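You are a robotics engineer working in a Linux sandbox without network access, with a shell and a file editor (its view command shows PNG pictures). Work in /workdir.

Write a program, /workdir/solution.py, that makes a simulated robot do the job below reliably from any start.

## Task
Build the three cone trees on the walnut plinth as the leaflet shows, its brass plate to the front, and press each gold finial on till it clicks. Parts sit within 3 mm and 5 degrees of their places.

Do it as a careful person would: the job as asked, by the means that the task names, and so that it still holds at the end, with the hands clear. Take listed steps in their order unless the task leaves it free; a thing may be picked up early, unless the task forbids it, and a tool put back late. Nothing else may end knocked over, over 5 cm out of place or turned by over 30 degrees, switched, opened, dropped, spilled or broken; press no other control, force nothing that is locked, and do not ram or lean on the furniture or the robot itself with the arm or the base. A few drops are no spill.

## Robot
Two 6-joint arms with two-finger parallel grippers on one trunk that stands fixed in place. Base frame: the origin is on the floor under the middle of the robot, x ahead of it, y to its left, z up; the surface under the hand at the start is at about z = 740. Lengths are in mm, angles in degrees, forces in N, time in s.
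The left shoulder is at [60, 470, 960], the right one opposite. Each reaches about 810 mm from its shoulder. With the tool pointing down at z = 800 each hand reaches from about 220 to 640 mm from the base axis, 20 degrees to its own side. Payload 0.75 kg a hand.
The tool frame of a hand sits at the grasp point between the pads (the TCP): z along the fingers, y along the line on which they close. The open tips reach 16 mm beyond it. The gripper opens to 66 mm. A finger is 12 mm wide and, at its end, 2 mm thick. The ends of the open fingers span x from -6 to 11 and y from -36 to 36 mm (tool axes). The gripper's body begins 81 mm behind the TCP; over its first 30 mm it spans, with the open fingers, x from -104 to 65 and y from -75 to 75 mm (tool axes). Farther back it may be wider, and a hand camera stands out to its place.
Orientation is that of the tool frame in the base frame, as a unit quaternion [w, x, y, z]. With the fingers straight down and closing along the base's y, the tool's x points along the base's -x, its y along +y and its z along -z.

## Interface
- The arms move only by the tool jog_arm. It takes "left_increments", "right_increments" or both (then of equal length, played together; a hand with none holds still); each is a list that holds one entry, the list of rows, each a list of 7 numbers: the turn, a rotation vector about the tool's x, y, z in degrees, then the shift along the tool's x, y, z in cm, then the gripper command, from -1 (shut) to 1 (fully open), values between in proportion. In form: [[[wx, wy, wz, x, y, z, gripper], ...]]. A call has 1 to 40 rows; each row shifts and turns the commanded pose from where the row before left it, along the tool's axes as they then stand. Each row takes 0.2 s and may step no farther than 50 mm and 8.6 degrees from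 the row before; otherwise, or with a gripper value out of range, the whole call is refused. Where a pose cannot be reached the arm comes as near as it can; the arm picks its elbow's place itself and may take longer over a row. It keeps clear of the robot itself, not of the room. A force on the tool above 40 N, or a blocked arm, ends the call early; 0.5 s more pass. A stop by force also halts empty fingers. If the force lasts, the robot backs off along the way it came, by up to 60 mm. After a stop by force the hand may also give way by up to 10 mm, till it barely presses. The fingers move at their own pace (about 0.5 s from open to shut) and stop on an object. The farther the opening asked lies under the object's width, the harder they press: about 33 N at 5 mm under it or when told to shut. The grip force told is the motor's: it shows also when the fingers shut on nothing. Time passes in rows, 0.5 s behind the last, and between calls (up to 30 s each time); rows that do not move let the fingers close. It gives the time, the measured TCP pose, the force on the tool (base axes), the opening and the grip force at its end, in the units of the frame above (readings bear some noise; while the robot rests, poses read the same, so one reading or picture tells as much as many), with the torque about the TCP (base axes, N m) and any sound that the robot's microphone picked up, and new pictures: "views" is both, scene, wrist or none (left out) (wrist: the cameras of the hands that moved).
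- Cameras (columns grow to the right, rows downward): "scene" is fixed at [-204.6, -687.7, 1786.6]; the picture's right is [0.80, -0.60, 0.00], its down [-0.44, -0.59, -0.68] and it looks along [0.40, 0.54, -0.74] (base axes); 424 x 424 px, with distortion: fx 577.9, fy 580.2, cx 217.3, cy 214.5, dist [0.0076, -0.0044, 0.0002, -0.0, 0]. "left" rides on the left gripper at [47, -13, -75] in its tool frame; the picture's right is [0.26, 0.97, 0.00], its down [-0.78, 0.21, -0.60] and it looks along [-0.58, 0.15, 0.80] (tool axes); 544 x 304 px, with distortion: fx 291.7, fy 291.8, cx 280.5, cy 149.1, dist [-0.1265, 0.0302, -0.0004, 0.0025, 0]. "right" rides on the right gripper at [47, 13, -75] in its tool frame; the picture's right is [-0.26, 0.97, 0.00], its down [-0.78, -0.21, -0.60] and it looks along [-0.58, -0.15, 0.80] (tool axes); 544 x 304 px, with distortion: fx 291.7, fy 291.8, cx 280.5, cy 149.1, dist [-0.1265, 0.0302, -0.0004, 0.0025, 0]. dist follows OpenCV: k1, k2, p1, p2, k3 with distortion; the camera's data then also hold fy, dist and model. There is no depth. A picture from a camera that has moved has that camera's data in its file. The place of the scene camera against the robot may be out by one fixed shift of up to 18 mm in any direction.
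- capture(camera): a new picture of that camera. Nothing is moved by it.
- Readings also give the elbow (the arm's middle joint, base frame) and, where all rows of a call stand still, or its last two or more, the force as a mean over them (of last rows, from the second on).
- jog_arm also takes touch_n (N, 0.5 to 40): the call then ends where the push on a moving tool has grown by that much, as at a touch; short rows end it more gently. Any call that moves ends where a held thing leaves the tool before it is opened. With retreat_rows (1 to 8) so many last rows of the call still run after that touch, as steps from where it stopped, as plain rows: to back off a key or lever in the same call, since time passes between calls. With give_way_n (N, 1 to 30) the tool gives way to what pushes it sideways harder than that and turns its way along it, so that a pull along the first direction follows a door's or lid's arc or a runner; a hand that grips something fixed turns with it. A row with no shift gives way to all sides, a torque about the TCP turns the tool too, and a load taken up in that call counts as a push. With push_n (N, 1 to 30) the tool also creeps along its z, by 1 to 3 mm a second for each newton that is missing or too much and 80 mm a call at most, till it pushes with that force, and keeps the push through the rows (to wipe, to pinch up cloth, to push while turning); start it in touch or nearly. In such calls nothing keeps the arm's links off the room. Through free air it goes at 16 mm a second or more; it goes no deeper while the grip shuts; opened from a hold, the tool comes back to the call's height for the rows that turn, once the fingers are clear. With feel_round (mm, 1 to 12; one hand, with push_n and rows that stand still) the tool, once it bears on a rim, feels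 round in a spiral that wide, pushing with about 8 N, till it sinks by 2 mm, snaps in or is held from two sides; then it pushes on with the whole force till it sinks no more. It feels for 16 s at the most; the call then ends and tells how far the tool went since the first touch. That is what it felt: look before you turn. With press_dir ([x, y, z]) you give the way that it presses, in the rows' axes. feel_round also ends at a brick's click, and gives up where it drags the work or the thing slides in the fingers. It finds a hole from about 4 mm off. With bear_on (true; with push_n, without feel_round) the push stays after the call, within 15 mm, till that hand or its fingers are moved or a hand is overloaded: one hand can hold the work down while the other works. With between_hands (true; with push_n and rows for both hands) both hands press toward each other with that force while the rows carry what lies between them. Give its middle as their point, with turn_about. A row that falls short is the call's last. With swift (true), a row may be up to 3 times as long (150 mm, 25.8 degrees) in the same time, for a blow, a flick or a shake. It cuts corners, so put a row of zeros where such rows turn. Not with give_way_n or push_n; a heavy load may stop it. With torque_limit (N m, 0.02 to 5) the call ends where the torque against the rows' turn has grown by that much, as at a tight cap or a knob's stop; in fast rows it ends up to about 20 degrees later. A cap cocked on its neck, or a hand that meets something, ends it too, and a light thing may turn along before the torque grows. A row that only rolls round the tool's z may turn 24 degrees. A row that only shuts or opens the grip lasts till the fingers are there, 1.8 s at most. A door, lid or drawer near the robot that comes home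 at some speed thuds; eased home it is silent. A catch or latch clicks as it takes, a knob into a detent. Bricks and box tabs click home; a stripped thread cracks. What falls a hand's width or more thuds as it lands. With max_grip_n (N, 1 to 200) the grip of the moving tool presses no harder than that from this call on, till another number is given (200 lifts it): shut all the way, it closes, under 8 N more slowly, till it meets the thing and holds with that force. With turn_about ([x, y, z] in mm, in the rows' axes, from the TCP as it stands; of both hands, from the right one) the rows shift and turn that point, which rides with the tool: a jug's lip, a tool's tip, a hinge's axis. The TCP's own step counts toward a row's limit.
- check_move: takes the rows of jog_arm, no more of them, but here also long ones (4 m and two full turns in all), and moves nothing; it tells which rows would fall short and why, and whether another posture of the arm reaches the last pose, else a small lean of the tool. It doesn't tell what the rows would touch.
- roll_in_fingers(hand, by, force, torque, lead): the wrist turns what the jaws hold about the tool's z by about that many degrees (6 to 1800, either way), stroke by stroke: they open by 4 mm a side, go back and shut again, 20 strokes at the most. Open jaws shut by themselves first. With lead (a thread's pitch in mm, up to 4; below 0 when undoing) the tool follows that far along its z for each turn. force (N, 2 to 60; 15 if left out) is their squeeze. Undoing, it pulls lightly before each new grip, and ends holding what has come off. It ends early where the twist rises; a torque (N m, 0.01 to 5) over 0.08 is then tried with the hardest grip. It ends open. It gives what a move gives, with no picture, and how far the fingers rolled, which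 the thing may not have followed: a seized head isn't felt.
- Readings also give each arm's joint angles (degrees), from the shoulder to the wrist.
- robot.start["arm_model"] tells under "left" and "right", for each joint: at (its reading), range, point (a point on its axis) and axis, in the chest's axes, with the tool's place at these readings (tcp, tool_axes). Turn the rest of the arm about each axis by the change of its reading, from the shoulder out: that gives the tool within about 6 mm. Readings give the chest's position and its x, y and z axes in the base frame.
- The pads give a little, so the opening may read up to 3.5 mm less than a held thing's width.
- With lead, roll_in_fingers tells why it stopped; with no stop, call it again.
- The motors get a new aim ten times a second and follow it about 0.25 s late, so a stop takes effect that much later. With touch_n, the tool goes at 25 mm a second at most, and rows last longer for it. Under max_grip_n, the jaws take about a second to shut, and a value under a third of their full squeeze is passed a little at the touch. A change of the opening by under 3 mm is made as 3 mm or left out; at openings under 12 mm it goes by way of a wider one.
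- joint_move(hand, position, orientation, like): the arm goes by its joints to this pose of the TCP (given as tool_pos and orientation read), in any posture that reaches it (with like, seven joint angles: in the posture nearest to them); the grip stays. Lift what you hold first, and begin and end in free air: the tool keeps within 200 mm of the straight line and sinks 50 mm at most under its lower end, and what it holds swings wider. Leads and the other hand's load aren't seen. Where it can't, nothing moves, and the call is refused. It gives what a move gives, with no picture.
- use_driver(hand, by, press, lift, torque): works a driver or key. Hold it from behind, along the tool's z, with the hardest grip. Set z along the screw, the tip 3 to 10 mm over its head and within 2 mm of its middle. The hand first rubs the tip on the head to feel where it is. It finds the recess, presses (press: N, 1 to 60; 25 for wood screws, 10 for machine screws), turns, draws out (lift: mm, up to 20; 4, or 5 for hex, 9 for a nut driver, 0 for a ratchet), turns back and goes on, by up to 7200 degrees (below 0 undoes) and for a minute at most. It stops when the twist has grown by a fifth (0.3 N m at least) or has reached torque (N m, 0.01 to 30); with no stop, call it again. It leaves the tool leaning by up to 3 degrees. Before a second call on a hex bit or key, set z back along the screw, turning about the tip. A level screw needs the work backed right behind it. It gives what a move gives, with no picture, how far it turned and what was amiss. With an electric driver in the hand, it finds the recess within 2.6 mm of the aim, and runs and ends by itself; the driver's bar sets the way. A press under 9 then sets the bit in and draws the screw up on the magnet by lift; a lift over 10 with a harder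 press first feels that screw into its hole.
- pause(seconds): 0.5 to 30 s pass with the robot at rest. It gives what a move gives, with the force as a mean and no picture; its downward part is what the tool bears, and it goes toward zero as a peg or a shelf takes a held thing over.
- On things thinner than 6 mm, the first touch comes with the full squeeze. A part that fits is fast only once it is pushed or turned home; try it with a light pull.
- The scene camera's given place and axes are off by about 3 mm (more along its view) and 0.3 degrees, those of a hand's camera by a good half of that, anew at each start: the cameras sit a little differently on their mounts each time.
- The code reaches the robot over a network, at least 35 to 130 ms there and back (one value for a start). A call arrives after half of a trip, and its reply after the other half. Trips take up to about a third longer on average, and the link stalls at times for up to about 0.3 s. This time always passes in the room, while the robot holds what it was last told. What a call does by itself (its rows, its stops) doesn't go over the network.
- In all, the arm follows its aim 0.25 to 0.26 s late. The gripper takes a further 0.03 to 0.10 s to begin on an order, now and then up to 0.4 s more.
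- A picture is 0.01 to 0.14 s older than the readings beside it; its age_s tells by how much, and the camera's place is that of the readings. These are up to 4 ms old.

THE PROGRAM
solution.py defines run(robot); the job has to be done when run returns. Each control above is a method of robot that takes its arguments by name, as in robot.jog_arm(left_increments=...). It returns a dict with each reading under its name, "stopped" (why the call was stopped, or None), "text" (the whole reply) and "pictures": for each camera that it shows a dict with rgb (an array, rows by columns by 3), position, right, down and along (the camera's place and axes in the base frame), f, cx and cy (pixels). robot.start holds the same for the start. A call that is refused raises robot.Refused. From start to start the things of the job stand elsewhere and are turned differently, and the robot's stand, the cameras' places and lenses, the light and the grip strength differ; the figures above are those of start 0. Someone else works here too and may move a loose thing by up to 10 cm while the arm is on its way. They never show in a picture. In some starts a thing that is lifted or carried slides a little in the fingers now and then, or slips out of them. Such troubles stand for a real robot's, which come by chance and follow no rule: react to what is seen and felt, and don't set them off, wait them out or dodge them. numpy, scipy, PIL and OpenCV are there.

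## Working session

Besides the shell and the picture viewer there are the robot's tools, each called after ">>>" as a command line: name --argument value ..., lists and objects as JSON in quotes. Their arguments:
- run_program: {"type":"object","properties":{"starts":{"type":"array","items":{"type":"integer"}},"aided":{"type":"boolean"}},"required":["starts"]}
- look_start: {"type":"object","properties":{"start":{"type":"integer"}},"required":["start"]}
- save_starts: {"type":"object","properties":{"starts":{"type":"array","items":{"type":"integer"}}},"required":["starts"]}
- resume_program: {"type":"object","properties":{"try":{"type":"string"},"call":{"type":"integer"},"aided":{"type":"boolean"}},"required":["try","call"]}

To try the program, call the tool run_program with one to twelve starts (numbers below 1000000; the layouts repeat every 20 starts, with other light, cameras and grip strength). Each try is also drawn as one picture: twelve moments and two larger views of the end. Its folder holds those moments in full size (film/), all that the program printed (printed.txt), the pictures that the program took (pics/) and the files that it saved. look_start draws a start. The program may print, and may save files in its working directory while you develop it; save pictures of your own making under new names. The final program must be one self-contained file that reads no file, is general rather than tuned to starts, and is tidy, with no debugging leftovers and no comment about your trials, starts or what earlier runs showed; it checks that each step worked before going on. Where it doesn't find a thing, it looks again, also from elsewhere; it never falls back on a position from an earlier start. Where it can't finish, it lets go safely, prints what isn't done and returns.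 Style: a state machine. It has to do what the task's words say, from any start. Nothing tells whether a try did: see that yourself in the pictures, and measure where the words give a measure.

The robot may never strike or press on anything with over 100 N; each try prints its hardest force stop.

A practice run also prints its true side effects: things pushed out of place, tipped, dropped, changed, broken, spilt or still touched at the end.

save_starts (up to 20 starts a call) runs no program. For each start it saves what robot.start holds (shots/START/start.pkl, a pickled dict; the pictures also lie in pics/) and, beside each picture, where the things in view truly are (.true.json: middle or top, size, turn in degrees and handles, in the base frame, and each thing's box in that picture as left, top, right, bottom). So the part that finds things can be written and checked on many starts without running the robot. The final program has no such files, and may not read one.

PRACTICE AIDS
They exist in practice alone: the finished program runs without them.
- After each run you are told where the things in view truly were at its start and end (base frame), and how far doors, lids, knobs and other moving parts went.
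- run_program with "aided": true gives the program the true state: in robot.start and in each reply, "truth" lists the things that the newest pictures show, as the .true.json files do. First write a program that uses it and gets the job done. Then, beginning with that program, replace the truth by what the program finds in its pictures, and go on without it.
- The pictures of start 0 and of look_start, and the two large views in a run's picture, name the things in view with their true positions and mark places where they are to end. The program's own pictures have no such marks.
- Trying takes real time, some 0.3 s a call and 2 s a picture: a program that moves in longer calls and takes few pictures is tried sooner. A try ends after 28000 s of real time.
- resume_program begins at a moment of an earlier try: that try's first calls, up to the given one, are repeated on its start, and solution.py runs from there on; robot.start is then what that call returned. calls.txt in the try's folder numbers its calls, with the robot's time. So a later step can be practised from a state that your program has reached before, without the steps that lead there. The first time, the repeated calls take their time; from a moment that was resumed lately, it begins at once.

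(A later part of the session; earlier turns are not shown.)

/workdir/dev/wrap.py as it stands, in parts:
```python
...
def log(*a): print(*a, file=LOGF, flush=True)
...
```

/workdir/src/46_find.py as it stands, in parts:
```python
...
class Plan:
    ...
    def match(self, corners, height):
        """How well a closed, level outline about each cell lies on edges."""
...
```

>>> run_program --starts '[120,121,122,123,124,125,126,127,128,129,130,132]' --aided true

```text
start 120: the program ran to its end; ended at 1423 s after 996 calls; force stops 0; side effects: none; picture: runs/047_start120/film.png
truly, at the start (base frame, mm): medium rod middle [490.0, -80.0, 832.0], turned -90.0 degrees; medium disc middle [240.0, 235.0, 756.0], turned -90.0 degrees; striped tree cone middle [347.0, -242.0, 796.0], turned -167.0 degrees; daisy collar middle [484.0, 386.0, 756.0], turned -136.0 degrees; long rod middle [490.0, 60.0, 842.0], turned -90.0 degrees; wooden spool middle [538.0, 3.0, 763.0], turned 129.0 degrees; large disc middle [481.0, 213.0, 756.0], turned -5.0 degrees; paisley tree cone middle [474.0, -256.0, 806.0], turned -156.0 degrees; daisy collar middle [271.0, 354.0, 756.0], turned -15.0 degrees; short rod middle [490.0, -10.0, 822.0], turned -90.0 degrees; small disc middle [392.0, 371.0, 756.0], turned 144.0 degrees; brocade tree cone middle [240.0, -265.0, 786.0], turned 50.0 degrees; daisy collar middle [288.0, 438.0, 756.0], turned -47.0 degrees; gold finial middle [436.0, -368.0, 757.0], turned 123.0 degrees; gold finial middle [355.0, -380.0, 761.0], turned -90.0 degrees; gold finial middle [265.0, -380.0, 761.0], turned -90.0 degrees
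truly, at the end (base frame, mm): wooden spool middle [355.0, -116.0, 791.0], turned -112.0 degrees; daisy collar middle [353.0, -10.0, 883.0], turned 116.0 degrees; paisley tree cone middle [353.0, -10.0, 871.0], turned -102.0 degrees; small disc middle [355.0, -115.0, 818.0], turned 47.0 degrees; brocade tree cone middle [354.0, -115.0, 851.0], turned 92.0 degrees; daisy collar middle [354.0, -115.0, 843.0], turned 158.0 degrees; gold finial middle [354.0, 94.0, 928.0], turned 85.0 degrees; gold finial middle [355.0, -116.0, 908.0], turned 6.0 degrees; gold finial middle [354.0, -10.0, 948.0], turned 54.0 degrees
trouble: the small disc was not seen where it had been
trouble: the medium disc was not seen where it had been
built [6, 6, 6] calls 996 cpu 77 MB 303

start 121: the program ran to its end; ended at 1502 s after 1127 calls; force stops 0; side effects: none; picture: runs/047_start121/film.png
truly, at the start (base frame, mm): medium rod middle [540.0, -180.0, 832.0], turned -90.0 degrees; wooden spool middle [300.0, 63.0, 763.0], turned 36.0 degrees; medium disc middle [290.0, 135.0, 756.0], turned -90.0 degrees; striped tree cone middle [396.0, -339.0, 796.0], turned 51.0 degrees; daisy collar middle [522.0, 321.0, 756.0], turned -114.0 degrees; long rod middle [540.0, -40.0, 842.0], turned -90.0 degrees; wooden spool middle [497.0, -162.0, 763.0], turned 142.0 degrees; large disc middle [547.0, 199.0, 756.0], turned 17.0 degrees; paisley tree cone middle [525.0, -365.0, 806.0], turned -20.0 degrees; daisy collar middle [351.0, 335.0, 756.0], turned 63.0 degrees; short rod middle [540.0, -110.0, 822.0], turned -90.0 degrees; wooden spool middle [314.0, -187.0, 763.0], turned 26.0 degrees; small disc middle [410.0, 175.0, 756.0], turned 44.0 degrees; brocade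 tree cone middle [290.0, -365.0, 786.0], turned 50.0 degrees; daisy collar middle [540.0, 107.0, 756.0], turned -8.0 degrees; gold finial middle [483.0, -479.0, 757.0], turned 51.0 degrees
truly, at the end (base frame, mm): medium disc middle [405.0, -7.0, 818.0], turned -115.0 degrees; striped tree cone middle [404.0, -6.0, 861.0], turned 111.0 degrees; daisy collar middle [404.0, -6.0, 863.0], turned -103.0 degrees; wooden spool middle [406.0, -216.0, 791.0], turned -177.0 degrees; large disc middle [406.0, -111.0, 818.0], turned 2.0 degrees; paisley tree cone middle [405.0, -111.0, 871.0], turned 16.0 degrees; daisy collar middle [406.0, -216.0, 843.0], turned 48.0 degrees; wooden spool middle [405.0, -111.0, 791.0], turned 48.0 degrees; small disc middle [406.0, -216.0, 818.0], turned -31.0 degrees; brocade tree cone middle [406.0, -216.0, 851.0], turned 82.0 degrees; daisy collar middle [405.0, -111.0, 883.0], turned -3.0 degrees; gold finial middle [406.0, -111.0, 948.0], turned 23.0 degrees; gold finial middle [405.0, -6.0, 928.0], turned 89.0 degrees; gold finial middle [406.0, -216.0, 908.0], turned -17.0 degrees
built [6, 6, 6] calls 1127 cpu 66 MB 335

start 122: the program ran to its end; ended at 1157 s after 911 calls; force stops 0; side effects: none; picture: runs/047_start122/film.png
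truly, at the start (base frame, mm): medium rod middle [540.0, -130.0, 832.0], turned -90.0 degrees; wooden spool middle [295.0, 52.0, 763.0], turned 178.0 degrees; medium disc middle [290.0, 185.0, 756.0], turned -90.0 degrees; striped tree cone middle [405.0, -315.0, 796.0], turned -90.0 degrees; daisy collar middle [511.0, 363.0, 756.0], turned -4.0 degrees; long rod middle [540.0, 10.0, 842.0], turned -90.0 degrees; wooden spool middle [302.0, -169.0, 763.0], turned -150.0 degrees; large disc middle [538.0, 167.0, 756.0], turned -123.0 degrees; paisley tree cone middle [525.0, -315.0, 806.0], turned -20.0 degrees; daisy collar middle [417.0, 343.0, 756.0], turned 151.0 degrees; short rod middle [540.0, -60.0, 822.0], turned -90.0 degrees; wooden spool middle [312.0, -35.0, 763.0], turned 20.0 degrees; small disc middle [571.0, 276.0, 756.0], turned -112.0 degrees; brocade tree cone middle [290.0, -315.0, 786.0], turned 50.0 degrees; daisy collar middle [330.0, 322.0, 756.0], turned 78.0 degrees; gold finial middle [476.0, -415.0, 757.0], turned 108.0 degrees
truly, at the end (base frame, mm): wooden spool middle [405.0, -166.0, 791.0], turned 159.0 degrees; medium disc middle [404.0, 45.0, 818.0], turned -150.0 degrees; striped tree cone middle [404.0, 45.0, 861.0], turned -138.0 degrees; daisy collar middle [404.0, -62.0, 883.0], turned -88.0 degrees; large disc middle [405.0, -61.0, 818.0], turned -140.0 degrees; paisley tree cone middle [404.0, -62.0, 871.0], turned -2.0 degrees; daisy collar middle [404.0, 45.0, 863.0], turned 43.0 degrees; small disc middle [405.0, -166.0, 818.0], turned -148.0 degrees; brocade tree cone middle [404.0, -167.0, 851.0], turned 14.0 degrees; daisy collar middle [404.0, -167.0, 843.0], turned -73.0 degrees; gold finial middle [405.0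, -61.0, 948.0], turned -132.0 degrees; gold finial middle [405.0, -166.0, 908.0], turned -97.0 degrees; gold finial middle [404.0, 45.0, 928.0], turned 162.0 degrees
built [6, 6, 6] calls 911 cpu 58 MB 280

start 123: the program ran to its end; ended at 1240 s after 952 calls; force stops 0; side effects: none; picture: runs/047_start123/film.png
truly, at the start (base frame, mm): medium rod middle [590.0, -80.0, 832.0], turned -90.0 degrees; wooden spool middle [598.0, 172.0, 763.0], turned 2.0 degrees; medium disc middle [340.0, 235.0, 756.0], turned -90.0 degrees; striped tree cone middle [455.0, -265.0, 796.0], turned -90.0 degrees; daisy collar middle [555.0, 360.0, 756.0], turned -90.0 degrees; long rod middle [590.0, 60.0, 842.0], turned -90.0 degrees; wooden spool middle [373.0, 168.0, 763.0], turned 89.0 degrees; large disc middle [606.0, 250.0, 756.0], turned 75.0 degrees; paisley tree cone middle [578.0, -285.0, 806.0], turned 120.0 degrees; daisy collar middle [466.0, 390.0, 756.0], turned -45.0 degrees; short rod middle [590.0, -10.0, 822.0], turned -90.0 degrees; wooden spool middle [504.0, 193.0, 763.0], turned 157.0 degrees; small disc middle [473.0, 267.0, 756.0], turned -73.0 degrees; brocade tree cone middle [364.0, -281.0, 786.0], turned -2.0 degrees; daisy collar middle [369.0, 333.0, 756.0], turned -2.0 degrees; gold finial middle [545.0, -380.0, 761.0], turned -90.0 degrees
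truly, at the end (base frame, mm): medium disc middle [454.0, 96.0, 818.0], turned -141.0 degrees; striped tree cone middle [454.0, 95.0, 861.0], turned 42.0 degrees; daisy collar middle [454.0, -10.0, 883.0], turned -172.0 degrees; wooden spool middle [454.0, 96.0, 791.0], turned 53.0 degrees; large disc middle [455.0, -10.0, 818.0], turned 28.0 degrees; paisley tree cone middle [454.0, -10.0, 871.0], turned -116.0 degrees; daisy collar middle [454.0, 95.0, 863.0], turned -142.0 degrees; wooden spool middle [455.0, -115.0, 791.0], turned -106.0 degrees; brocade tree cone middle [454.0, -114.0, 851.0], turned 53.0 degrees; daisy collar middle [454.0, -114.0, 843.0], turned -103.0 degrees; gold finial middle [454.0, -10.0, 948.0], turned -20.0 degrees; gold finial middle [455.0, 96.0, 928.0], turned 143.0 degrees; gold finial middle [454.0, -114.0, 908.0], turned 6.0 degrees
built [6, 6, 6] calls 952 cpu 53 MB 304

start 124: the program ran to its end; ended at 1185 s after 894 calls; force stops 0; side effects: none; picture: runs/047_start124/film.png
truly, at the start (base frame, mm): medium rod middle [540.0, -30.0, 832.0], turned -90.0 degrees; wooden spool middle [298.0, 120.0, 763.0], turned -2.0 degrees; medium disc middle [290.0, 285.0, 756.0], turned -90.0 degrees; striped tree cone middle [405.0, -215.0, 796.0], turned -90.0 degrees; daisy collar middle [513.0, 451.0, 756.0], turned 31.0 degrees; long rod middle [540.0, 110.0, 842.0], turned -90.0 degrees; wooden spool middle [280.0, 70.0, 763.0], turned -90.0 degrees; large disc middle [567.0, 291.0, 756.0], turned 47.0 degrees; paisley tree cone middle [543.0, -242.0, 806.0], turned 84.0 degrees; daisy collar middle [422.0, 427.0, 756.0], turned 89.0 degrees; short rod middle [540.0, 40.0, 822.0], turned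 -90.0 degrees; wooden spool middle [301.0, -122.0, 763.0], turned -45.0 degrees; small disc middle [406.0, 326.0, 756.0], turned -5.0 degrees; brocade tree cone middle [290.0, -215.0, 786.0], turned 50.0 degrees; daisy collar middle [305.0, 410.0, 756.0], turned -90.0 degrees; gold finial middle [495.0, -330.0, 761.0], turned -90.0 degrees
truly, at the end (base frame, mm): medium disc middle [405.0, 145.0, 818.0], turned 9.0 degrees; striped tree cone middle [404.0, 145.0, 861.0], turned -156.0 degrees; daisy collar middle [405.0, 38.0, 883.0], turned 24.0 degrees; large disc middle [405.0, 40.0, 818.0], turned 119.0 degrees; paisley tree cone middle [405.0, 38.0, 871.0], turned 91.0 degrees; daisy collar middle [404.0, 145.0, 863.0], turned 88.0 degrees; wooden spool middle [405.0, 145.0, 791.0], turned -69.0 degrees; small disc middle [405.0, -65.0, 818.0], turned 3.0 degrees; brocade tree cone middle [404.0, -65.0, 851.0], turned 13.0 degrees; daisy collar middle [404.0, -65.0, 843.0], turned -38.0 degrees; gold finial middle [405.0, 40.0, 948.0], turned -95.0 degrees; gold finial middle [405.0, 145.0, 928.0], turned 141.0 degrees; gold finial middle [405.0, -65.0, 908.0], turned -124.0 degrees
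built [6, 6, 6] calls 894 cpu 53 MB 293

start 125: the program ran to its end; ended at 1219 s after 918 calls; force stops 0; side effects: none; picture: runs/047_start125/film.png
truly, at the start (base frame, mm): medium rod middle [490.0, -30.0, 832.0], turned -90.0 degrees; wooden spool middle [462.0, -107.0, 763.0], turned -128.0 degrees; medium disc middle [240.0, 285.0, 756.0], turned -90.0 degrees; striped tree cone middle [355.0, -215.0, 796.0], turned -90.0 degrees; daisy collar middle [523.0, 427.0, 756.0], turned -9.0 degrees; long rod middle [490.0, 110.0, 842.0], turned -90.0 degrees; wooden spool middle [468.0, 190.0, 763.0], turned -71.0 degrees; large disc middle [480.0, 309.0, 756.0], turned 28.0 degrees; paisley tree cone middle [485.0, -243.0, 806.0], turned -136.0 degrees; daisy collar middle [372.0, 473.0, 756.0], turned -124.0 degrees; short rod middle [490.0, 40.0, 822.0], turned -90.0 degrees; wooden spool middle [248.0, -41.0, 763.0], turned 17.0 degrees; small disc middle [371.0, 324.0, 756.0], turned -120.0 degrees; brocade tree cone middle [268.0, -223.0, 786.0], turned -124.0 degrees; daisy collar middle [265.0, 412.0, 756.0], turned -102.0 degrees; gold finial middle [337.0, -336.0, 757.0], turned 6.0 degrees
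truly, at the end (base frame, mm): medium disc middle [355.0, 144.0, 818.0], turned 38.0 degrees; striped tree cone middle [356.0, 145.0, 861.0], turned -155.0 degrees; daisy collar middle [356.0, 145.0, 863.0], turned -86.0 degrees; wooden spool middle [355.0, 145.0, 791.0], turned 71.0 degrees; large disc middle [355.0, 40.0, 818.0], turned -61.0 degrees; paisley tree cone middle [355.0, 40.0, 871.0], turned -137.0 degrees; daisy collar middle [355.0, 40.0, 883.0], turned 57.0 degrees; wooden spool middle [355.0, -66.0, 791.0], turned 107.0 degrees; small disc middle [355.0, -66.0, 818.0], turned 143.0 degrees; brocade tree cone middle [355.0, -67.0, 851.0], turned -165.0 degrees; daisy collar middle [355.0, -67.0, 843.0], turned 109.0 degrees; gold finial middle [355.0, 40.0, 948.0], turned -85.0 degrees; gold finial middle [355.0, 145.0, 928.0], turned 156.0 degrees; gold finial middle [355.0, -66.0, 908.0], turned -153.0 degrees
built [6, 6, 6] calls 918 cpu 55 MB 331

start 126: the program ran to its end; ended at 1170 s after 874 calls; force stops 0; side effects: none; picture: runs/047_start126/film.png
truly, at the start (base frame, mm): medium rod middle [540.0, -80.0, 832.0], turned -90.0 degrees; wooden spool middle [280.0, 90.0, 763.0], turned -90.0 degrees; medium disc middle [290.0, 235.0, 756.0], turned -90.0 degrees; striped tree cone middle [405.0, -265.0, 796.0], turned -90.0 degrees; daisy collar middle [473.0, 381.0, 756.0], turned 92.0 degrees; long rod middle [540.0, 60.0, 842.0], turned -90.0 degrees; wooden spool middle [523.0, -137.0, 763.0], turned -9.0 degrees; large disc middle [555.0, 226.0, 756.0], turned -167.0 degrees; paisley tree cone middle [525.0, -265.0, 806.0], turned -20.0 degrees; daisy collar middle [393.0, 419.0, 756.0], turned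 45.0 degrees; short rod middle [540.0, -10.0, 822.0], turned -90.0 degrees; wooden spool middle [505.0, -56.0, 763.0], turned 89.0 degrees; small disc middle [443.0, 215.0, 756.0], turned -99.0 degrees; brocade tree cone middle [290.0, -265.0, 786.0], turned 50.0 degrees; daisy collar middle [305.0, 360.0, 756.0], turned -90.0 degrees; gold finial middle [397.0, -392.0, 757.0], turned 159.0 degrees
truly, at the end (base frame, mm): wooden spool middle [405.0, -11.0, 791.0], turned -109.0 degrees; medium disc middle [405.0, 93.0, 818.0], turned -146.0 degrees; striped tree cone middle [405.0, 92.0, 861.0], turned -138.0 degrees; daisy collar middle [404.0, -12.0, 883.0], turned 13.0 degrees; wooden spool middle [404.0, 93.0, 791.0], turned -45.0 degrees; large disc middle [405.0, -11.0, 818.0], turned 158.0 degrees; paisley tree cone middle [404.0, -12.0, 871.0], turned -21.0 degrees; daisy collar middle [405.0, 92.0, 863.0], turned -75.0 degrees; wooden spool middle [406.0, -117.0, 791.0], turned 160.0 degrees; small disc middle [406.0, -117.0, 818.0], turned -9.0 degrees; brocade tree cone middle [405.0, -117.0, 851.0], turned 6.0 degrees; daisy collar middle [405.0, -117.0, 843.0], turned 156.0 degrees; gold finial middle [405.0, -11.0, 948.0], turned -87.0 degrees; gold finial middle [405.0, 92.0, 928.0], turned 149.0 degrees; gold finial middle [406.0, -116.0, 908.0], turned -126.0 degrees
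built [6, 6, 6] calls 874 cpu 54 MB 290

start 127: the program ran to its end; ended at 1229 s after 1010 calls; force stops 0; side effects: none; picture: runs/047_start127/film.png
truly, at the start (base frame, mm): medium rod middle [490.0, 20.0, 832.0], turned -90.0 degrees; wooden spool middle [557.0, 168.0, 760.0], turned -27.0 degrees; medium disc middle [270.0, 322.0, 756.0], turned 79.0 degrees; striped tree cone middle [355.0, -165.0, 796.0], turned -90.0 degrees; daisy collar middle [378.0, 545.0, 755.0], turned -165.0 degrees; long rod middle [490.0, 160.0, 842.0], turned -90.0 degrees; wooden spool middle [554.0, 96.0, 761.0], turned -54.0 degrees; large disc middle [502.0, 327.0, 756.0], turned -106.0 degrees; paisley tree cone middle [475.0, -165.0, 806.0], turned -20.0 degrees; daisy collar middle [494.0, 434.0, 756.0], turned 91.0 degrees; short rod middle [490.0, 90.0, 822.0], turned -90.0 degrees; wooden spool middle [437.0, 59.0, 763.0], turned 1.0 degrees; small disc middle [377.0, 365.0, 756.0], turned -161.0 degrees; brocade tree cone middle [265.0, -161.0, 786.0], turned 126.0 degrees; daisy collar middle [255.0, 460.0, 756.0], turned -90.0 degrees; gold finial middle [432.0, -292.0, 757.0], turned 51.0 degrees
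truly, at the end (base frame, mm): wooden spool middle [356.0, 193.0, 791.0], turned 9.0 degrees; medium disc middle [356.0, 193.0, 818.0], turned -4.0 degrees; striped tree cone middle [354.0, 193.0, 861.0], turned -49.0 degrees; daisy collar middle [356.0, 88.0, 883.0], turned 58.0 degrees; wooden spool middle [355.0, 88.0, 791.0], turned -6.0 degrees; large disc middle [356.0, 88.0, 818.0], turned -178.0 degrees; paisley tree cone middle [356.0, 88.0, 871.0], turned 34.0 degrees; daisy collar middle [354.0, -17.0, 843.0], turned 6.0 degrees; wooden spool middle [355.0, -17.0, 791.0], turned 78.0 degrees; small disc middle [354.0, -17.0, 818.0], turned 97.0 degrees; brocade tree cone middle [354.0, -17.0, 851.0], turned 120.0 degrees; daisy collar middle [354.0, 193.0, 863.0], turned 135.0 degrees; gold finial middle [355.0, 193.0, 928.0], turned 160.0 degrees; gold finial middle [355.0, -17.0, 908.0], turned -24.0 degrees; gold finial middle [355.0, 88.0, 948.0], turned 164.0 degrees
trouble: the small disc did not go on
built [6, 6, 6] calls 1010 cpu 54 MB 292

start 128: the program ran to its end; ended at 1635 s after 1134 calls; force stops 0; side effects: none; picture: runs/047_start128/film.png
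truly, at the start (base frame, mm): medium rod middle [490.0, -80.0, 832.0], turned -90.0 degrees; wooden spool middle [448.0, 13.0, 763.0], turned 95.0 degrees; medium disc middle [240.0, 235.0, 756.0], turned -90.0 degrees; striped tree cone middle [359.0, -245.0, 796.0], turned 129.0 degrees; daisy collar middle [459.0, 401.0, 756.0], turned -84.0 degrees; long rod middle [490.0, 60.0, 842.0], turned -90.0 degrees; wooden spool middle [508.0, -146.0, 763.0], turned 153.0 degrees; large disc middle [519.0, 250.0, 756.0], turned -40.0 degrees; paisley tree cone middle [475.0, -265.0, 806.0], turned -20.0 degrees; daisy collar middle [311.0, 324.0, 756.0], turned -155.0 degrees; short rod middle [490.0, -10.0, 822.0], turned -90.0 degrees; small disc middle [356.0, 209.0, 756.0], turned -107.0 degrees; brocade tree cone middle [259.0, -252.0, 786.0], turned -175.0 degrees; daisy collar middle [359.0, 446.0, 755.0], turned -39.0 degrees; gold finial middle [445.0, -380.0, 761.0], turned -90.0 degrees; gold finial middle [355.0, -363.0, 757.0], turned 135.0 degrees
truly, at the end (base frame, mm): medium disc middle [356.0, 94.0, 818.0], turned -43.0 degrees; striped tree cone middle [356.0, 95.0, 861.0], turned 61.0 degrees; daisy collar middle [356.0, -11.0, 883.0], turned -118.0 degrees; wooden spool middle [355.0, -116.0, 791.0], turned 173.0 degrees; paisley tree cone middle [356.0, -11.0, 871.0], turned -15.0 degrees; daisy collar middle [356.0, 95.0, 863.0], turned -152.0 degrees; wooden spool middle [356.0, 94.0, 791.0], turned 157.0 degrees; small disc middle [355.0, -116.0, 818.0], turned -7.0 degrees; brocade tree cone middle [355.0, -116.0, 851.0], turned 128.0 degrees; gold finial middle [356.0, 94.0, 928.0], turned -179.0 degrees; gold finial middle [356.0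, -11.0, 948.0], turned -176.0 degrees
trouble: the large disc was not seen where it had been
trouble: the finial was not seen where it had been
built [6, 6, 6] calls 1134 cpu 86 MB 342

start 129: the program ran to its end; ended at 1533 s after 1070 calls; force stops 0; side effects: none; picture: runs/047_start129/film.png
truly, at the start (base frame, mm): medium rod middle [540.0, 20.0, 832.0], turned -90.0 degrees; wooden spool middle [317.0, 225.0, 763.0], turned 140.0 degrees; medium disc middle [290.0, 335.0, 756.0], turned -90.0 degrees; striped tree cone middle [385.0, -176.0, 796.0], turned -1.0 degrees; daisy collar middle [554.0, 523.0, 756.0], turned -172.0 degrees; long rod middle [540.0, 160.0, 842.0], turned -90.0 degrees; wooden spool middle [544.0, 247.0, 763.0], turned 28.0 degrees; large disc middle [512.0, 408.0, 756.0], turned 12.0 degrees; paisley tree cone middle [525.0, -165.0, 806.0], turned -20.0 degrees; daisy collar middle [374.0, 436.0, 756.0], turned -179.0 degrees; short rod middle [540.0, 90.0, 822.0], turned -90.0 degrees; wooden spool middle [301.0, -76.0, 763.0], turned 168.0 degrees; small disc middle [399.0, 349.0, 756.0], turned -157.0 degrees; brocade tree cone middle [290.0, -165.0, 786.0], turned 50.0 degrees; daisy collar middle [451.0, 527.0, 756.0], turned 172.0 degrees; gold finial middle [495.0, -280.0, 761.0], turned -90.0 degrees
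truly, at the end (base frame, mm): wooden spool middle [406.0, 89.0, 791.0], turned 123.0 degrees; medium disc middle [405.0, 194.0, 818.0], turned 17.0 degrees; striped tree cone middle [406.0, 195.0, 861.0], turned -72.0 degrees; daisy collar middle [405.0, -16.0, 843.0], turned 163.0 degrees; wooden spool middle [406.0, -17.0, 791.0], turned 15.0 degrees; large disc middle [406.0, 89.0, 818.0], turned 101.0 degrees; paisley tree cone middle [406.0, 89.0, 871.0], turned 101.0 degrees; daisy collar middle [406.0, 89.0, 883.0], turned -120.0 degrees; wooden spool middle [405.0, 194.0, 791.0], turned 149.0 degrees; small disc middle [406.0, -17.0, 818.0], turned -121.0 degrees; brocade tree cone middle [405.0, -16.0, 851.0], turned 56.0 degrees; daisy collar middle [406.0, 195.0, 863.0], turned 119.0 degrees; gold finial middle [405.0, 89.0, 948.0], turned 25.0 degrees; gold finial middle [406.0, -16.0, 908.0], turned -11.0 degrees; gold finial middle [406.0, 194.0, 928.0], turned 72.0 degrees
trouble: the finial was not seen where it had been
built [6, 6, 6] calls 1070 cpu 71 MB 321

start 130: the program ran to its end; ended at 1334 s after 1008 calls; force stops 0; side effects: none; picture: runs/047_start130/film.png
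truly, at the start (base frame, mm): medium rod middle [540.0, -30.0, 832.0], turned -90.0 degrees; wooden spool middle [497.0, 22.0, 763.0], turned 2.0 degrees; medium disc middle [290.0, 285.0, 756.0], turned -90.0 degrees; striped tree cone middle [405.0, -215.0, 796.0], turned -90.0 degrees; daisy collar middle [520.0, 377.0, 756.0], turned 20.0 degrees; long rod middle [540.0, 110.0, 842.0], turned -90.0 degrees; wooden spool middle [301.0, 165.0, 763.0], turned 30.0 degrees; large disc middle [499.0, 282.0, 756.0], turned -167.0 degrees; paisley tree cone middle [525.0, -215.0, 806.0], turned -20.0 degrees; daisy collar middle [431.0, 434.0, 756.0], turned 26.0 degrees; short rod middle [540.0, 40.0, 822.0], turned -90.0 degrees; wooden spool middle [569.0, -113.0, 763.0], turned -141.0 degrees; small disc middle [391.0, 330.0, 756.0], turned -173.0 degrees; brocade tree cone middle [290.0, -215.0, 786.0], turned 50.0 degrees; daisy collar middle [305.0, 410.0, 756.0], turned -90.0 degrees; gold finial middle [495.0, -330.0, 761.0], turned -90.0 degrees
truly, at the end (base frame, mm): wooden spool middle [407.0, 142.0, 791.0], turned -1.0 degrees; medium disc middle [407.0, 142.0, 818.0], turned 12.0 degrees; striped tree cone middle [407.0, 142.0, 861.0], turned -160.0 degrees; daisy collar middle [407.0, -69.0, 843.0], turned 20.0 degrees; large disc middle [406.0, 37.0, 818.0], turned -84.0 degrees; paisley tree cone middle [406.0, 37.0, 871.0], turned -19.0 degrees; daisy collar middle [406.0, 37.0, 883.0], turned 16.0 degrees; wooden spool middle [407.0, -68.0, 791.0], turned -156.0 degrees; small disc middle [407.0, -69.0, 818.0], turned -128.0 degrees; brocade tree cone middle [407.0, -69.0, 851.0], turned 7.0 degrees; daisy collar middle [407.0, 142.0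, 863.0], turned 9.0 degrees; gold finial middle [407.0, 37.0, 948.0], turned -93.0 degrees; gold finial middle [407.0, -68.0, 908.0], turned -115.0 degrees; gold finial middle [406.0, 142.0, 928.0], turned -171.0 degrees
built [6, 6, 6] calls 1008 cpu 61 MB 351

start 132: the program ran to its end; ended at 1212 s after 910 calls; force stops 0; side effects: none; picture: runs/047_start132/film.png
truly, at the start (base frame, mm): medium rod middle [490.0, -80.0, 832.0], turned -90.0 degrees; wooden spool middle [230.0, 90.0, 763.0], turned -90.0 degrees; medium disc middle [270.0, 209.0, 756.0], turned 106.0 degrees; striped tree cone middle [355.0, -265.0, 796.0], turned -90.0 degrees; daisy collar middle [472.0, 365.0, 756.0], turned -176.0 degrees; long rod middle [490.0, 60.0, 842.0], turned -90.0 degrees; wooden spool middle [446.0, -37.0, 763.0], turned 155.0 degrees; large disc middle [508.0, 269.0, 756.0], turned -21.0 degrees; paisley tree cone middle [475.0, -265.0, 806.0], turned -20.0 degrees; daisy collar middle [368.0, 428.0, 756.0], turned -28.0 degrees; short rod middle [490.0, -10.0, 822.0], turned -90.0 degrees; wooden spool middle [274.0, -41.0, 763.0], turned 87.0 degrees; small disc middle [378.0, 206.0, 756.0], turned -101.0 degrees; brocade tree cone middle [240.0, -265.0, 786.0], turned 50.0 degrees; daisy collar middle [267.0, 398.0, 756.0], turned -171.0 degrees; gold finial middle [355.0, -380.0, 761.0], turned -90.0 degrees
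truly, at the end (base frame, mm): medium disc middle [355.0, 96.0, 818.0], turned -134.0 degrees; striped tree cone middle [355.0, 96.0, 861.0], turned 24.0 degrees; daisy collar middle [356.0, -10.0, 883.0], turned 95.0 degrees; large disc middle [355.0, -10.0, 818.0], turned -102.0 degrees; paisley tree cone middle [356.0, -10.0, 871.0], turned -14.0 degrees; daisy collar middle [355.0, 96.0, 863.0], turned -141.0 degrees; small disc middle [355.0, -115.0, 818.0], turned -178.0 degrees; brocade tree cone middle [355.0, -115.0, 851.0], turned 116.0 degrees; daisy collar middle [355.0, -115.0, 843.0], turned 30.0 degrees; gold finial middle [355.0, 96.0, 928.0], turned 120.0 degrees; gold finial middle [356.0, -114.0, 908.0], turned 24.0 degrees; gold finial middle [356.0, -10.0, 948.0], turned 63.0 degrees
built [6, 6, 6] calls 910 cpu 57 MB 279
```

```bash
cd /workdir; cat > dev/held.py <<'E'
import re,glob,sys
tot={'mate':[0,0],'press':[0,0]}
for f in sorted(glob.glob(f'/workdir/runs/{sys.argv[1]}*/log.txt')):
    print(f.split('/')[-2][4:],end=''); st=None; seq=[]; lean=''; notes=''
    def flush():
        global seq,notes
        if seq or 'snap' in notes:
            if st in tot: tot[st][0]+='snap' in notes; tot[st][1]+=1
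            print('\n  ',st[0]+lean,' '.join('%.0f:%.1f(%.0f,%.0f)%.0fN o%s'%s for s in (seq[:1]+seq[-2:] if len(seq)>3 else seq)),notes,end='')
        elif notes: print('\n  ',st,notes,end='')
        seq=[]; notes=''
    for l in open(f):
        if l.startswith('['): flush(); st=l.split()[-1]
        m=re.search(r'== .* lean (\d+)',l)
        if m: lean=m[1]
        m=re.match(r' +push (\S+) z \S+ \[(.*?)\] \[(.*?)\] (\S+)',l)
        if m: e=[float(x) for x in m[2].split()]; seq.append((float(m[1]),e[2],e[0],e[1],float(m[3].split()[2]),m[4]))
        if '!!' in l: notes+=l.split('!!')[1].strip()[:90]+' '
    print()
print(tot)
E
python3 dev/held.py 047
```

```text
start120
   m10 2:-0.5(0,1)11N o21.2 860 None ['heard: snap'] 
   m55 2:1.8(-0,1)10N o21.3 4:2.7(-5,2)15N o21.2 6:2.3(-8,3)16N o21.4 895 None ['heard: snap'] 
   m35 2:0.6(-1,2)8N o21.4 10:-3.1(-5,-2)18N o21.2 12:-11.4(-7,-5)13N o21.0 
   p1 2:0.8(-1,1)11N o65.9 15:-0.2(-2,1)7N o65.9 945 None ['heard: snap'] 
start121
   m10 2:1.2(2,1)5N o21.8 10:-0.1(1,-1)16N o21.2 12:-1.7(-0,-1)16N o21.0 
   p5 2:0.8(-1,-1)5N o65.9 15:-0.4(-2,-1)4N o65.9 903 None ['heard: snap'] 
   m55 2:1.2(-0,0)9N o21.6 3:-0.9(-2,1)14N o21.2 4:-6.7(-4,2)14N o21.0 
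   p6 2:0.7(-1,-0)4N o65.9 15:-0.8(-1,-2)5N o65.9 946 None ['heard: snap'] 
   m55 2:-0.2(-0,-2)7N o21.2 977 None ['heard: snap'] 
start122
   m10 2:0.7(1,-0)6N o21.2 15:-0.6(-1,-6)22N o21.2 16:-1.9(-2,-7)19N o21.2 797 None ['heard: snap'] 
   m45 2:1.0(2,1)8N o22.0 3:1.6(2,0)10N o22.0 4:1.2(2,-1)12N o22.0 828 None ['heard: snap'] 
   m55 2:1.1(-0,1)8N o21.8 3:0.9(0,-1)14N o21.8 4:-0.3(1,-3)17N o21.8 859 None ['heard: snap'] 
start123
   m25 2:1.1(0,1)7N o21.3 3:0.4(0,1)13N o21.3 819 None ['heard: snap'] 
   m45 2:1.5(1,1)4N o21.9 3:1.2(1,0)8N o21.9 850 None ['heard: snap'] 
   m10 2:1.1(1,-0)9N o21.9 10:3.6(1,-5)16N o21.6 12:-0.5(-2,-7)13N o21.3 
   p0 2:0.8(1,0)11N o65.9 15:0.3(-0,-2)4N o65.9 901 None ['heard: snap'] 
start124
   m25 2:0.9(-2,-0)1N o21.9 8:1.7(0,-4)13N o21.9 9:0.9(-0,-5)12N o21.7 771 None ['heard: snap'] 
   m10 2:0.8(0,1)6N o21.9 4:1.0(1,2)11N o21.9 6:0.4(1,0)12N o21.7 807 None ['heard: snap'] 
   m55 2:0.7(-2,0)6N o21.3 6:0.7(-7,1)13N o21.3 8:-0.6(-8,0)15N o21.3 842 None ['heard: snap'] 
start125
   m18 2:1.2(1,2)11N o21.8 12:-1.6(0,-6)14N o21.1 14:-9.9(-0,-7)12N o20.8 
   p1 2:1.4(1,0)4N o66.0 15:-0.0(-0,2)2N o66.0 785 None ['heard: snap'] 
   m45 2:1.8(0,1)6N o22.1 3:2.5(1,1)12N o22.1 4:2.3(0,-0)11N o22.1 818 None ['heard: snap'] 
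   m10 2:1.8(-1,-0)4N o21.9 9:4.6(0,-3)13N o21.8 10:1.1(0,-4)13N o21.1 
   p0 2:0.6(1,-2)3N o66.0 15:-0.8(1,-3)5N o66.0 867 None ['heard: snap'] 
start126
   m45 2:1.4(-0,1)9N o22.0 6:2.8(0,-1)15N o22.0 8:2.2(-0,-3)12N o22.0 749 None ['heard: snap'] 
   m18 2:1.2(-0,1)7N o21.4 3:1.7(0,1)9N o21.4 4:0.2(0,1)12N o21.2 782 None ['heard: snap'] 
   m10 2:1.0(-0,0)6N o21.1 15:2.6(-1,-7)18N o21.1 16:-2.4(-3,-8)18N o21.6 822 None ['heard: snap'] 
start127
   m10 2:0.5(-1,-1)2N o21.2 15:-0.0(-4,-3)18N o21.2 16:-2.4(-5,-3)20N o21.2 891 None ['heard: snap'] 
   m55 2:1.6(-1,0)4N o21.2 4:2.4(-3,1)7N o21.2 6:2.0(-4,-0)10N o21.2 926 None ['heard: snap'] 
   m35 2:1.0(-0,0)2N o21.2 4:1.6(-1,0)9N o21.2 6:1.2(-2,-0)11N o21.2 958 None ['heard: snap'] 
start128
   m45 2:2.3(-2,2)6N o22.1 9:2.7(-2,-3)15N o22.1 10:-8.5(-3,-6)10N o19.2 
   p1 2:0.6(-0,1)4N o66.0 15:-1.1(0,2)6N o66.0 856 None ['heard: snap'] 
   m10 2:0.7(-1,1)6N o21.1 10:-0.9(-4,-1)15N o21.1 12:-5.1(-5,-3)13N o21.1 
   p0 2:1.5(-1,2)10N o66.0 15:0.6(-3,1)8N o66.0 964 None ['heard: snap'] 
   m35 2:1.2(-0,0)5N o21.8 9:0.2(-5,-2)13N o21.8 10:-3.6(-5,-3)15N o21.6 
   p11 2:1.2(0,1)12N o65.8 15:0.3(-0,-1)7N o65.8 1013 None ['heard: snap'] 
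start129
   m18 2:0.7(1,1)7N o21.2 4:0.5(2,1)13N o21.2 6:-0.8(1,-0)10N o21.2 837 None ['heard: snap'] 
   m35 2:0.8(1,0)9N o21.2 12:1.0(1,-7)18N o21.2 14:-10.5(-0,-9)14N o19.1 
   p4 2:0.3(-0,-0)9N o65.9 15:-0.1(-1,-0)9N o65.9 20:-0.7(-2,-0)5N o65.9 892 None ['heard: snap'] 
   m25 2:1.0(1,-0)6N o21.2 3:0.1(-0,1)6N o21.2 943 None ['heard: snap'] 
start130
   m25 2:0.9(-0,-1)1N o22.0 10:2.0(-1,-5)14N o22.0 12:1.0(-1,-6)13N o21.6 793 None ['heard: snap'] 
   m10 2:0.5(0,2)8N o21.2 12:-0.1(1,-4)17N o21.2 14:-1.3(0,-5)17N o21.2 830 None ['heard: snap'] 
   m45 2:0.5(-0,1)6N o22.0 14:-0.0(-7,-4)18N o22.0 15:-5.1(-7,-6)16N o22.0 
   p5 2:0.7(-1,0)6N o65.9 15:-0.5(-3,0)4N o65.9 883 None ['heard: snap'] 
start132
   m10 2:0.4(-1,1)4N o21.3 12:0.7(-1,-2)20N o21.3 14:-0.4(-2,-3)16N o21.3 788 None ['heard: snap'] 
   m35 2:0.4(-0,-1)7N o21.3 9:-0.9(-4,-4)16N o21.3 10:-2.2(-5,-6)15N o21.3 823 None ['heard: snap'] 
   m55 2:0.4(-1,1)8N o21.3 3:-0.4(-3,2)10N o21.3 858 None ['heard: snap'] 
{'mate': [25, 36], 'press': [11, 11]}
```

```bash
cd /workdir && grep -B2 TROUBLE runs/047_*/log.txt | grep -v "  go " | cut -c10-230; grep -h "   collar " runs/047_*/log.txt | awk '{print $3}' | sort -n | awk '$1>0.2' | head -40 | tr '\n' ' '; echo; grep -c NUDGE runs/047_*/log.txt | cut -d: -f2 | tr '\n' ' '; grep "book.*False" runs/047_*/log.txt
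```

```text
start120/log.txt-   fit approach d [-0.8 -0.3 -0. ] foot [388.  372.1 746.2] tilt 0.1 sup 0.01 T[365.0, 284.0, 756.0] 0
start120/log.txt:   TROUBLE 367 the small disc was not seen where it had been

start120/log.txt-   fit approach d [0.1 0.1 0.9] foot [236.9 236.2 747.1] tilt 0.4 sup 0.34 T[240.0, 235.0, 756.0] 0
start120/log.txt:   TROUBLE 470 the medium disc was not seen where it had been

start127/log.txt-      sink 451 False 898:(-1.3 1.1 -2.9) 898:(-0.5 1.9 -3.1) 895:(-0.7 1.2 -1.3) 891:(-1.1 0.8 2.6) 889:(0.7 -1.3 4.9) 888:(1.9 -2.4 6.1) 886:(2.2 -2.9 7.8)
start127/log.txt-   held 453 [ 3.7 -0.1  7.8] lean 23.9 side -0.7 open 19.5 mid [361.8 -11.9 908. ] T[355.0, -15.0, 906.0] 1
start127/log.txt:   TROUBLE 453 the small disc did not go on

start128/log.txt-   fit approach d [-0.4 -0.  -0. ] foot [519.7 245.1 746.4] tilt 0.2 sup 0.01 T[480.0, 290.0, 756.0] 0
start128/log.txt:   TROUBLE 346 the large disc was not seen where it had been

start128/log.txt-   fit approach d [ 0.4  1.5 -0. ] foot [ 440.9 -383.4  746.3] tilt 0.0 sup 0.34 T[445.0, -380.0, 761.0] 0
start128/log.txt:   TROUBLE 868 the finial was not seen where it had been

start129/log.txt-   fit approach d [ 0.7 -1.2  0.1] foot [ 408.  -279.1  746. ] tilt 0.2 sup 0.30 T[495.0, -280.0, 761.0] 0
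start129/log.txt:   TROUBLE 760 the finial was not seen where it had been
0.66 0.66 0.66 0.66 0.67 0.67 0.68 0.68 0.69 0.69 0.69 0.70 0.70 0.70 0.70 0.70 0.70 0.71 0.71 0.71 0.71 0.71 0.72 0.72 0.72 0.72 0.73 0.73 0.74 0.74 0.74 0.75 0.75 0.76 0.76 0.76 0.76 0.76 0.76 0.77 
0 4 0 0 0 0 0 0 2 2 2 0 
```

```bash
cd /workdir && cat build.sh && wc -l src/*.py
```

```text
#!/bin/bash
cd /workdir; cat src/*.py > solution.py; [ "$1" = final ] || cat dev/wrap.py >> solution.py; python3 -m py_compile solution.py && python3 -m pyflakes solution.py 2>/dev/null | head
    96 src/10_geometry.py
    93 src/20_arm.py
    32 src/25_gripper.py
    92 src/30_view.py
    97 src/35_shape.py
   135 src/37_parts.py
   118 src/40_fit.py
    44 src/42_holes.py
   126 src/44_calibrate.py
   250 src/46_find.py
   172 src/50_hand.py
   287 src/55_scene.py
   119 src/60_plan.py
   121 src/65_hold.py
   537 src/70_job.py
  2319 total
```

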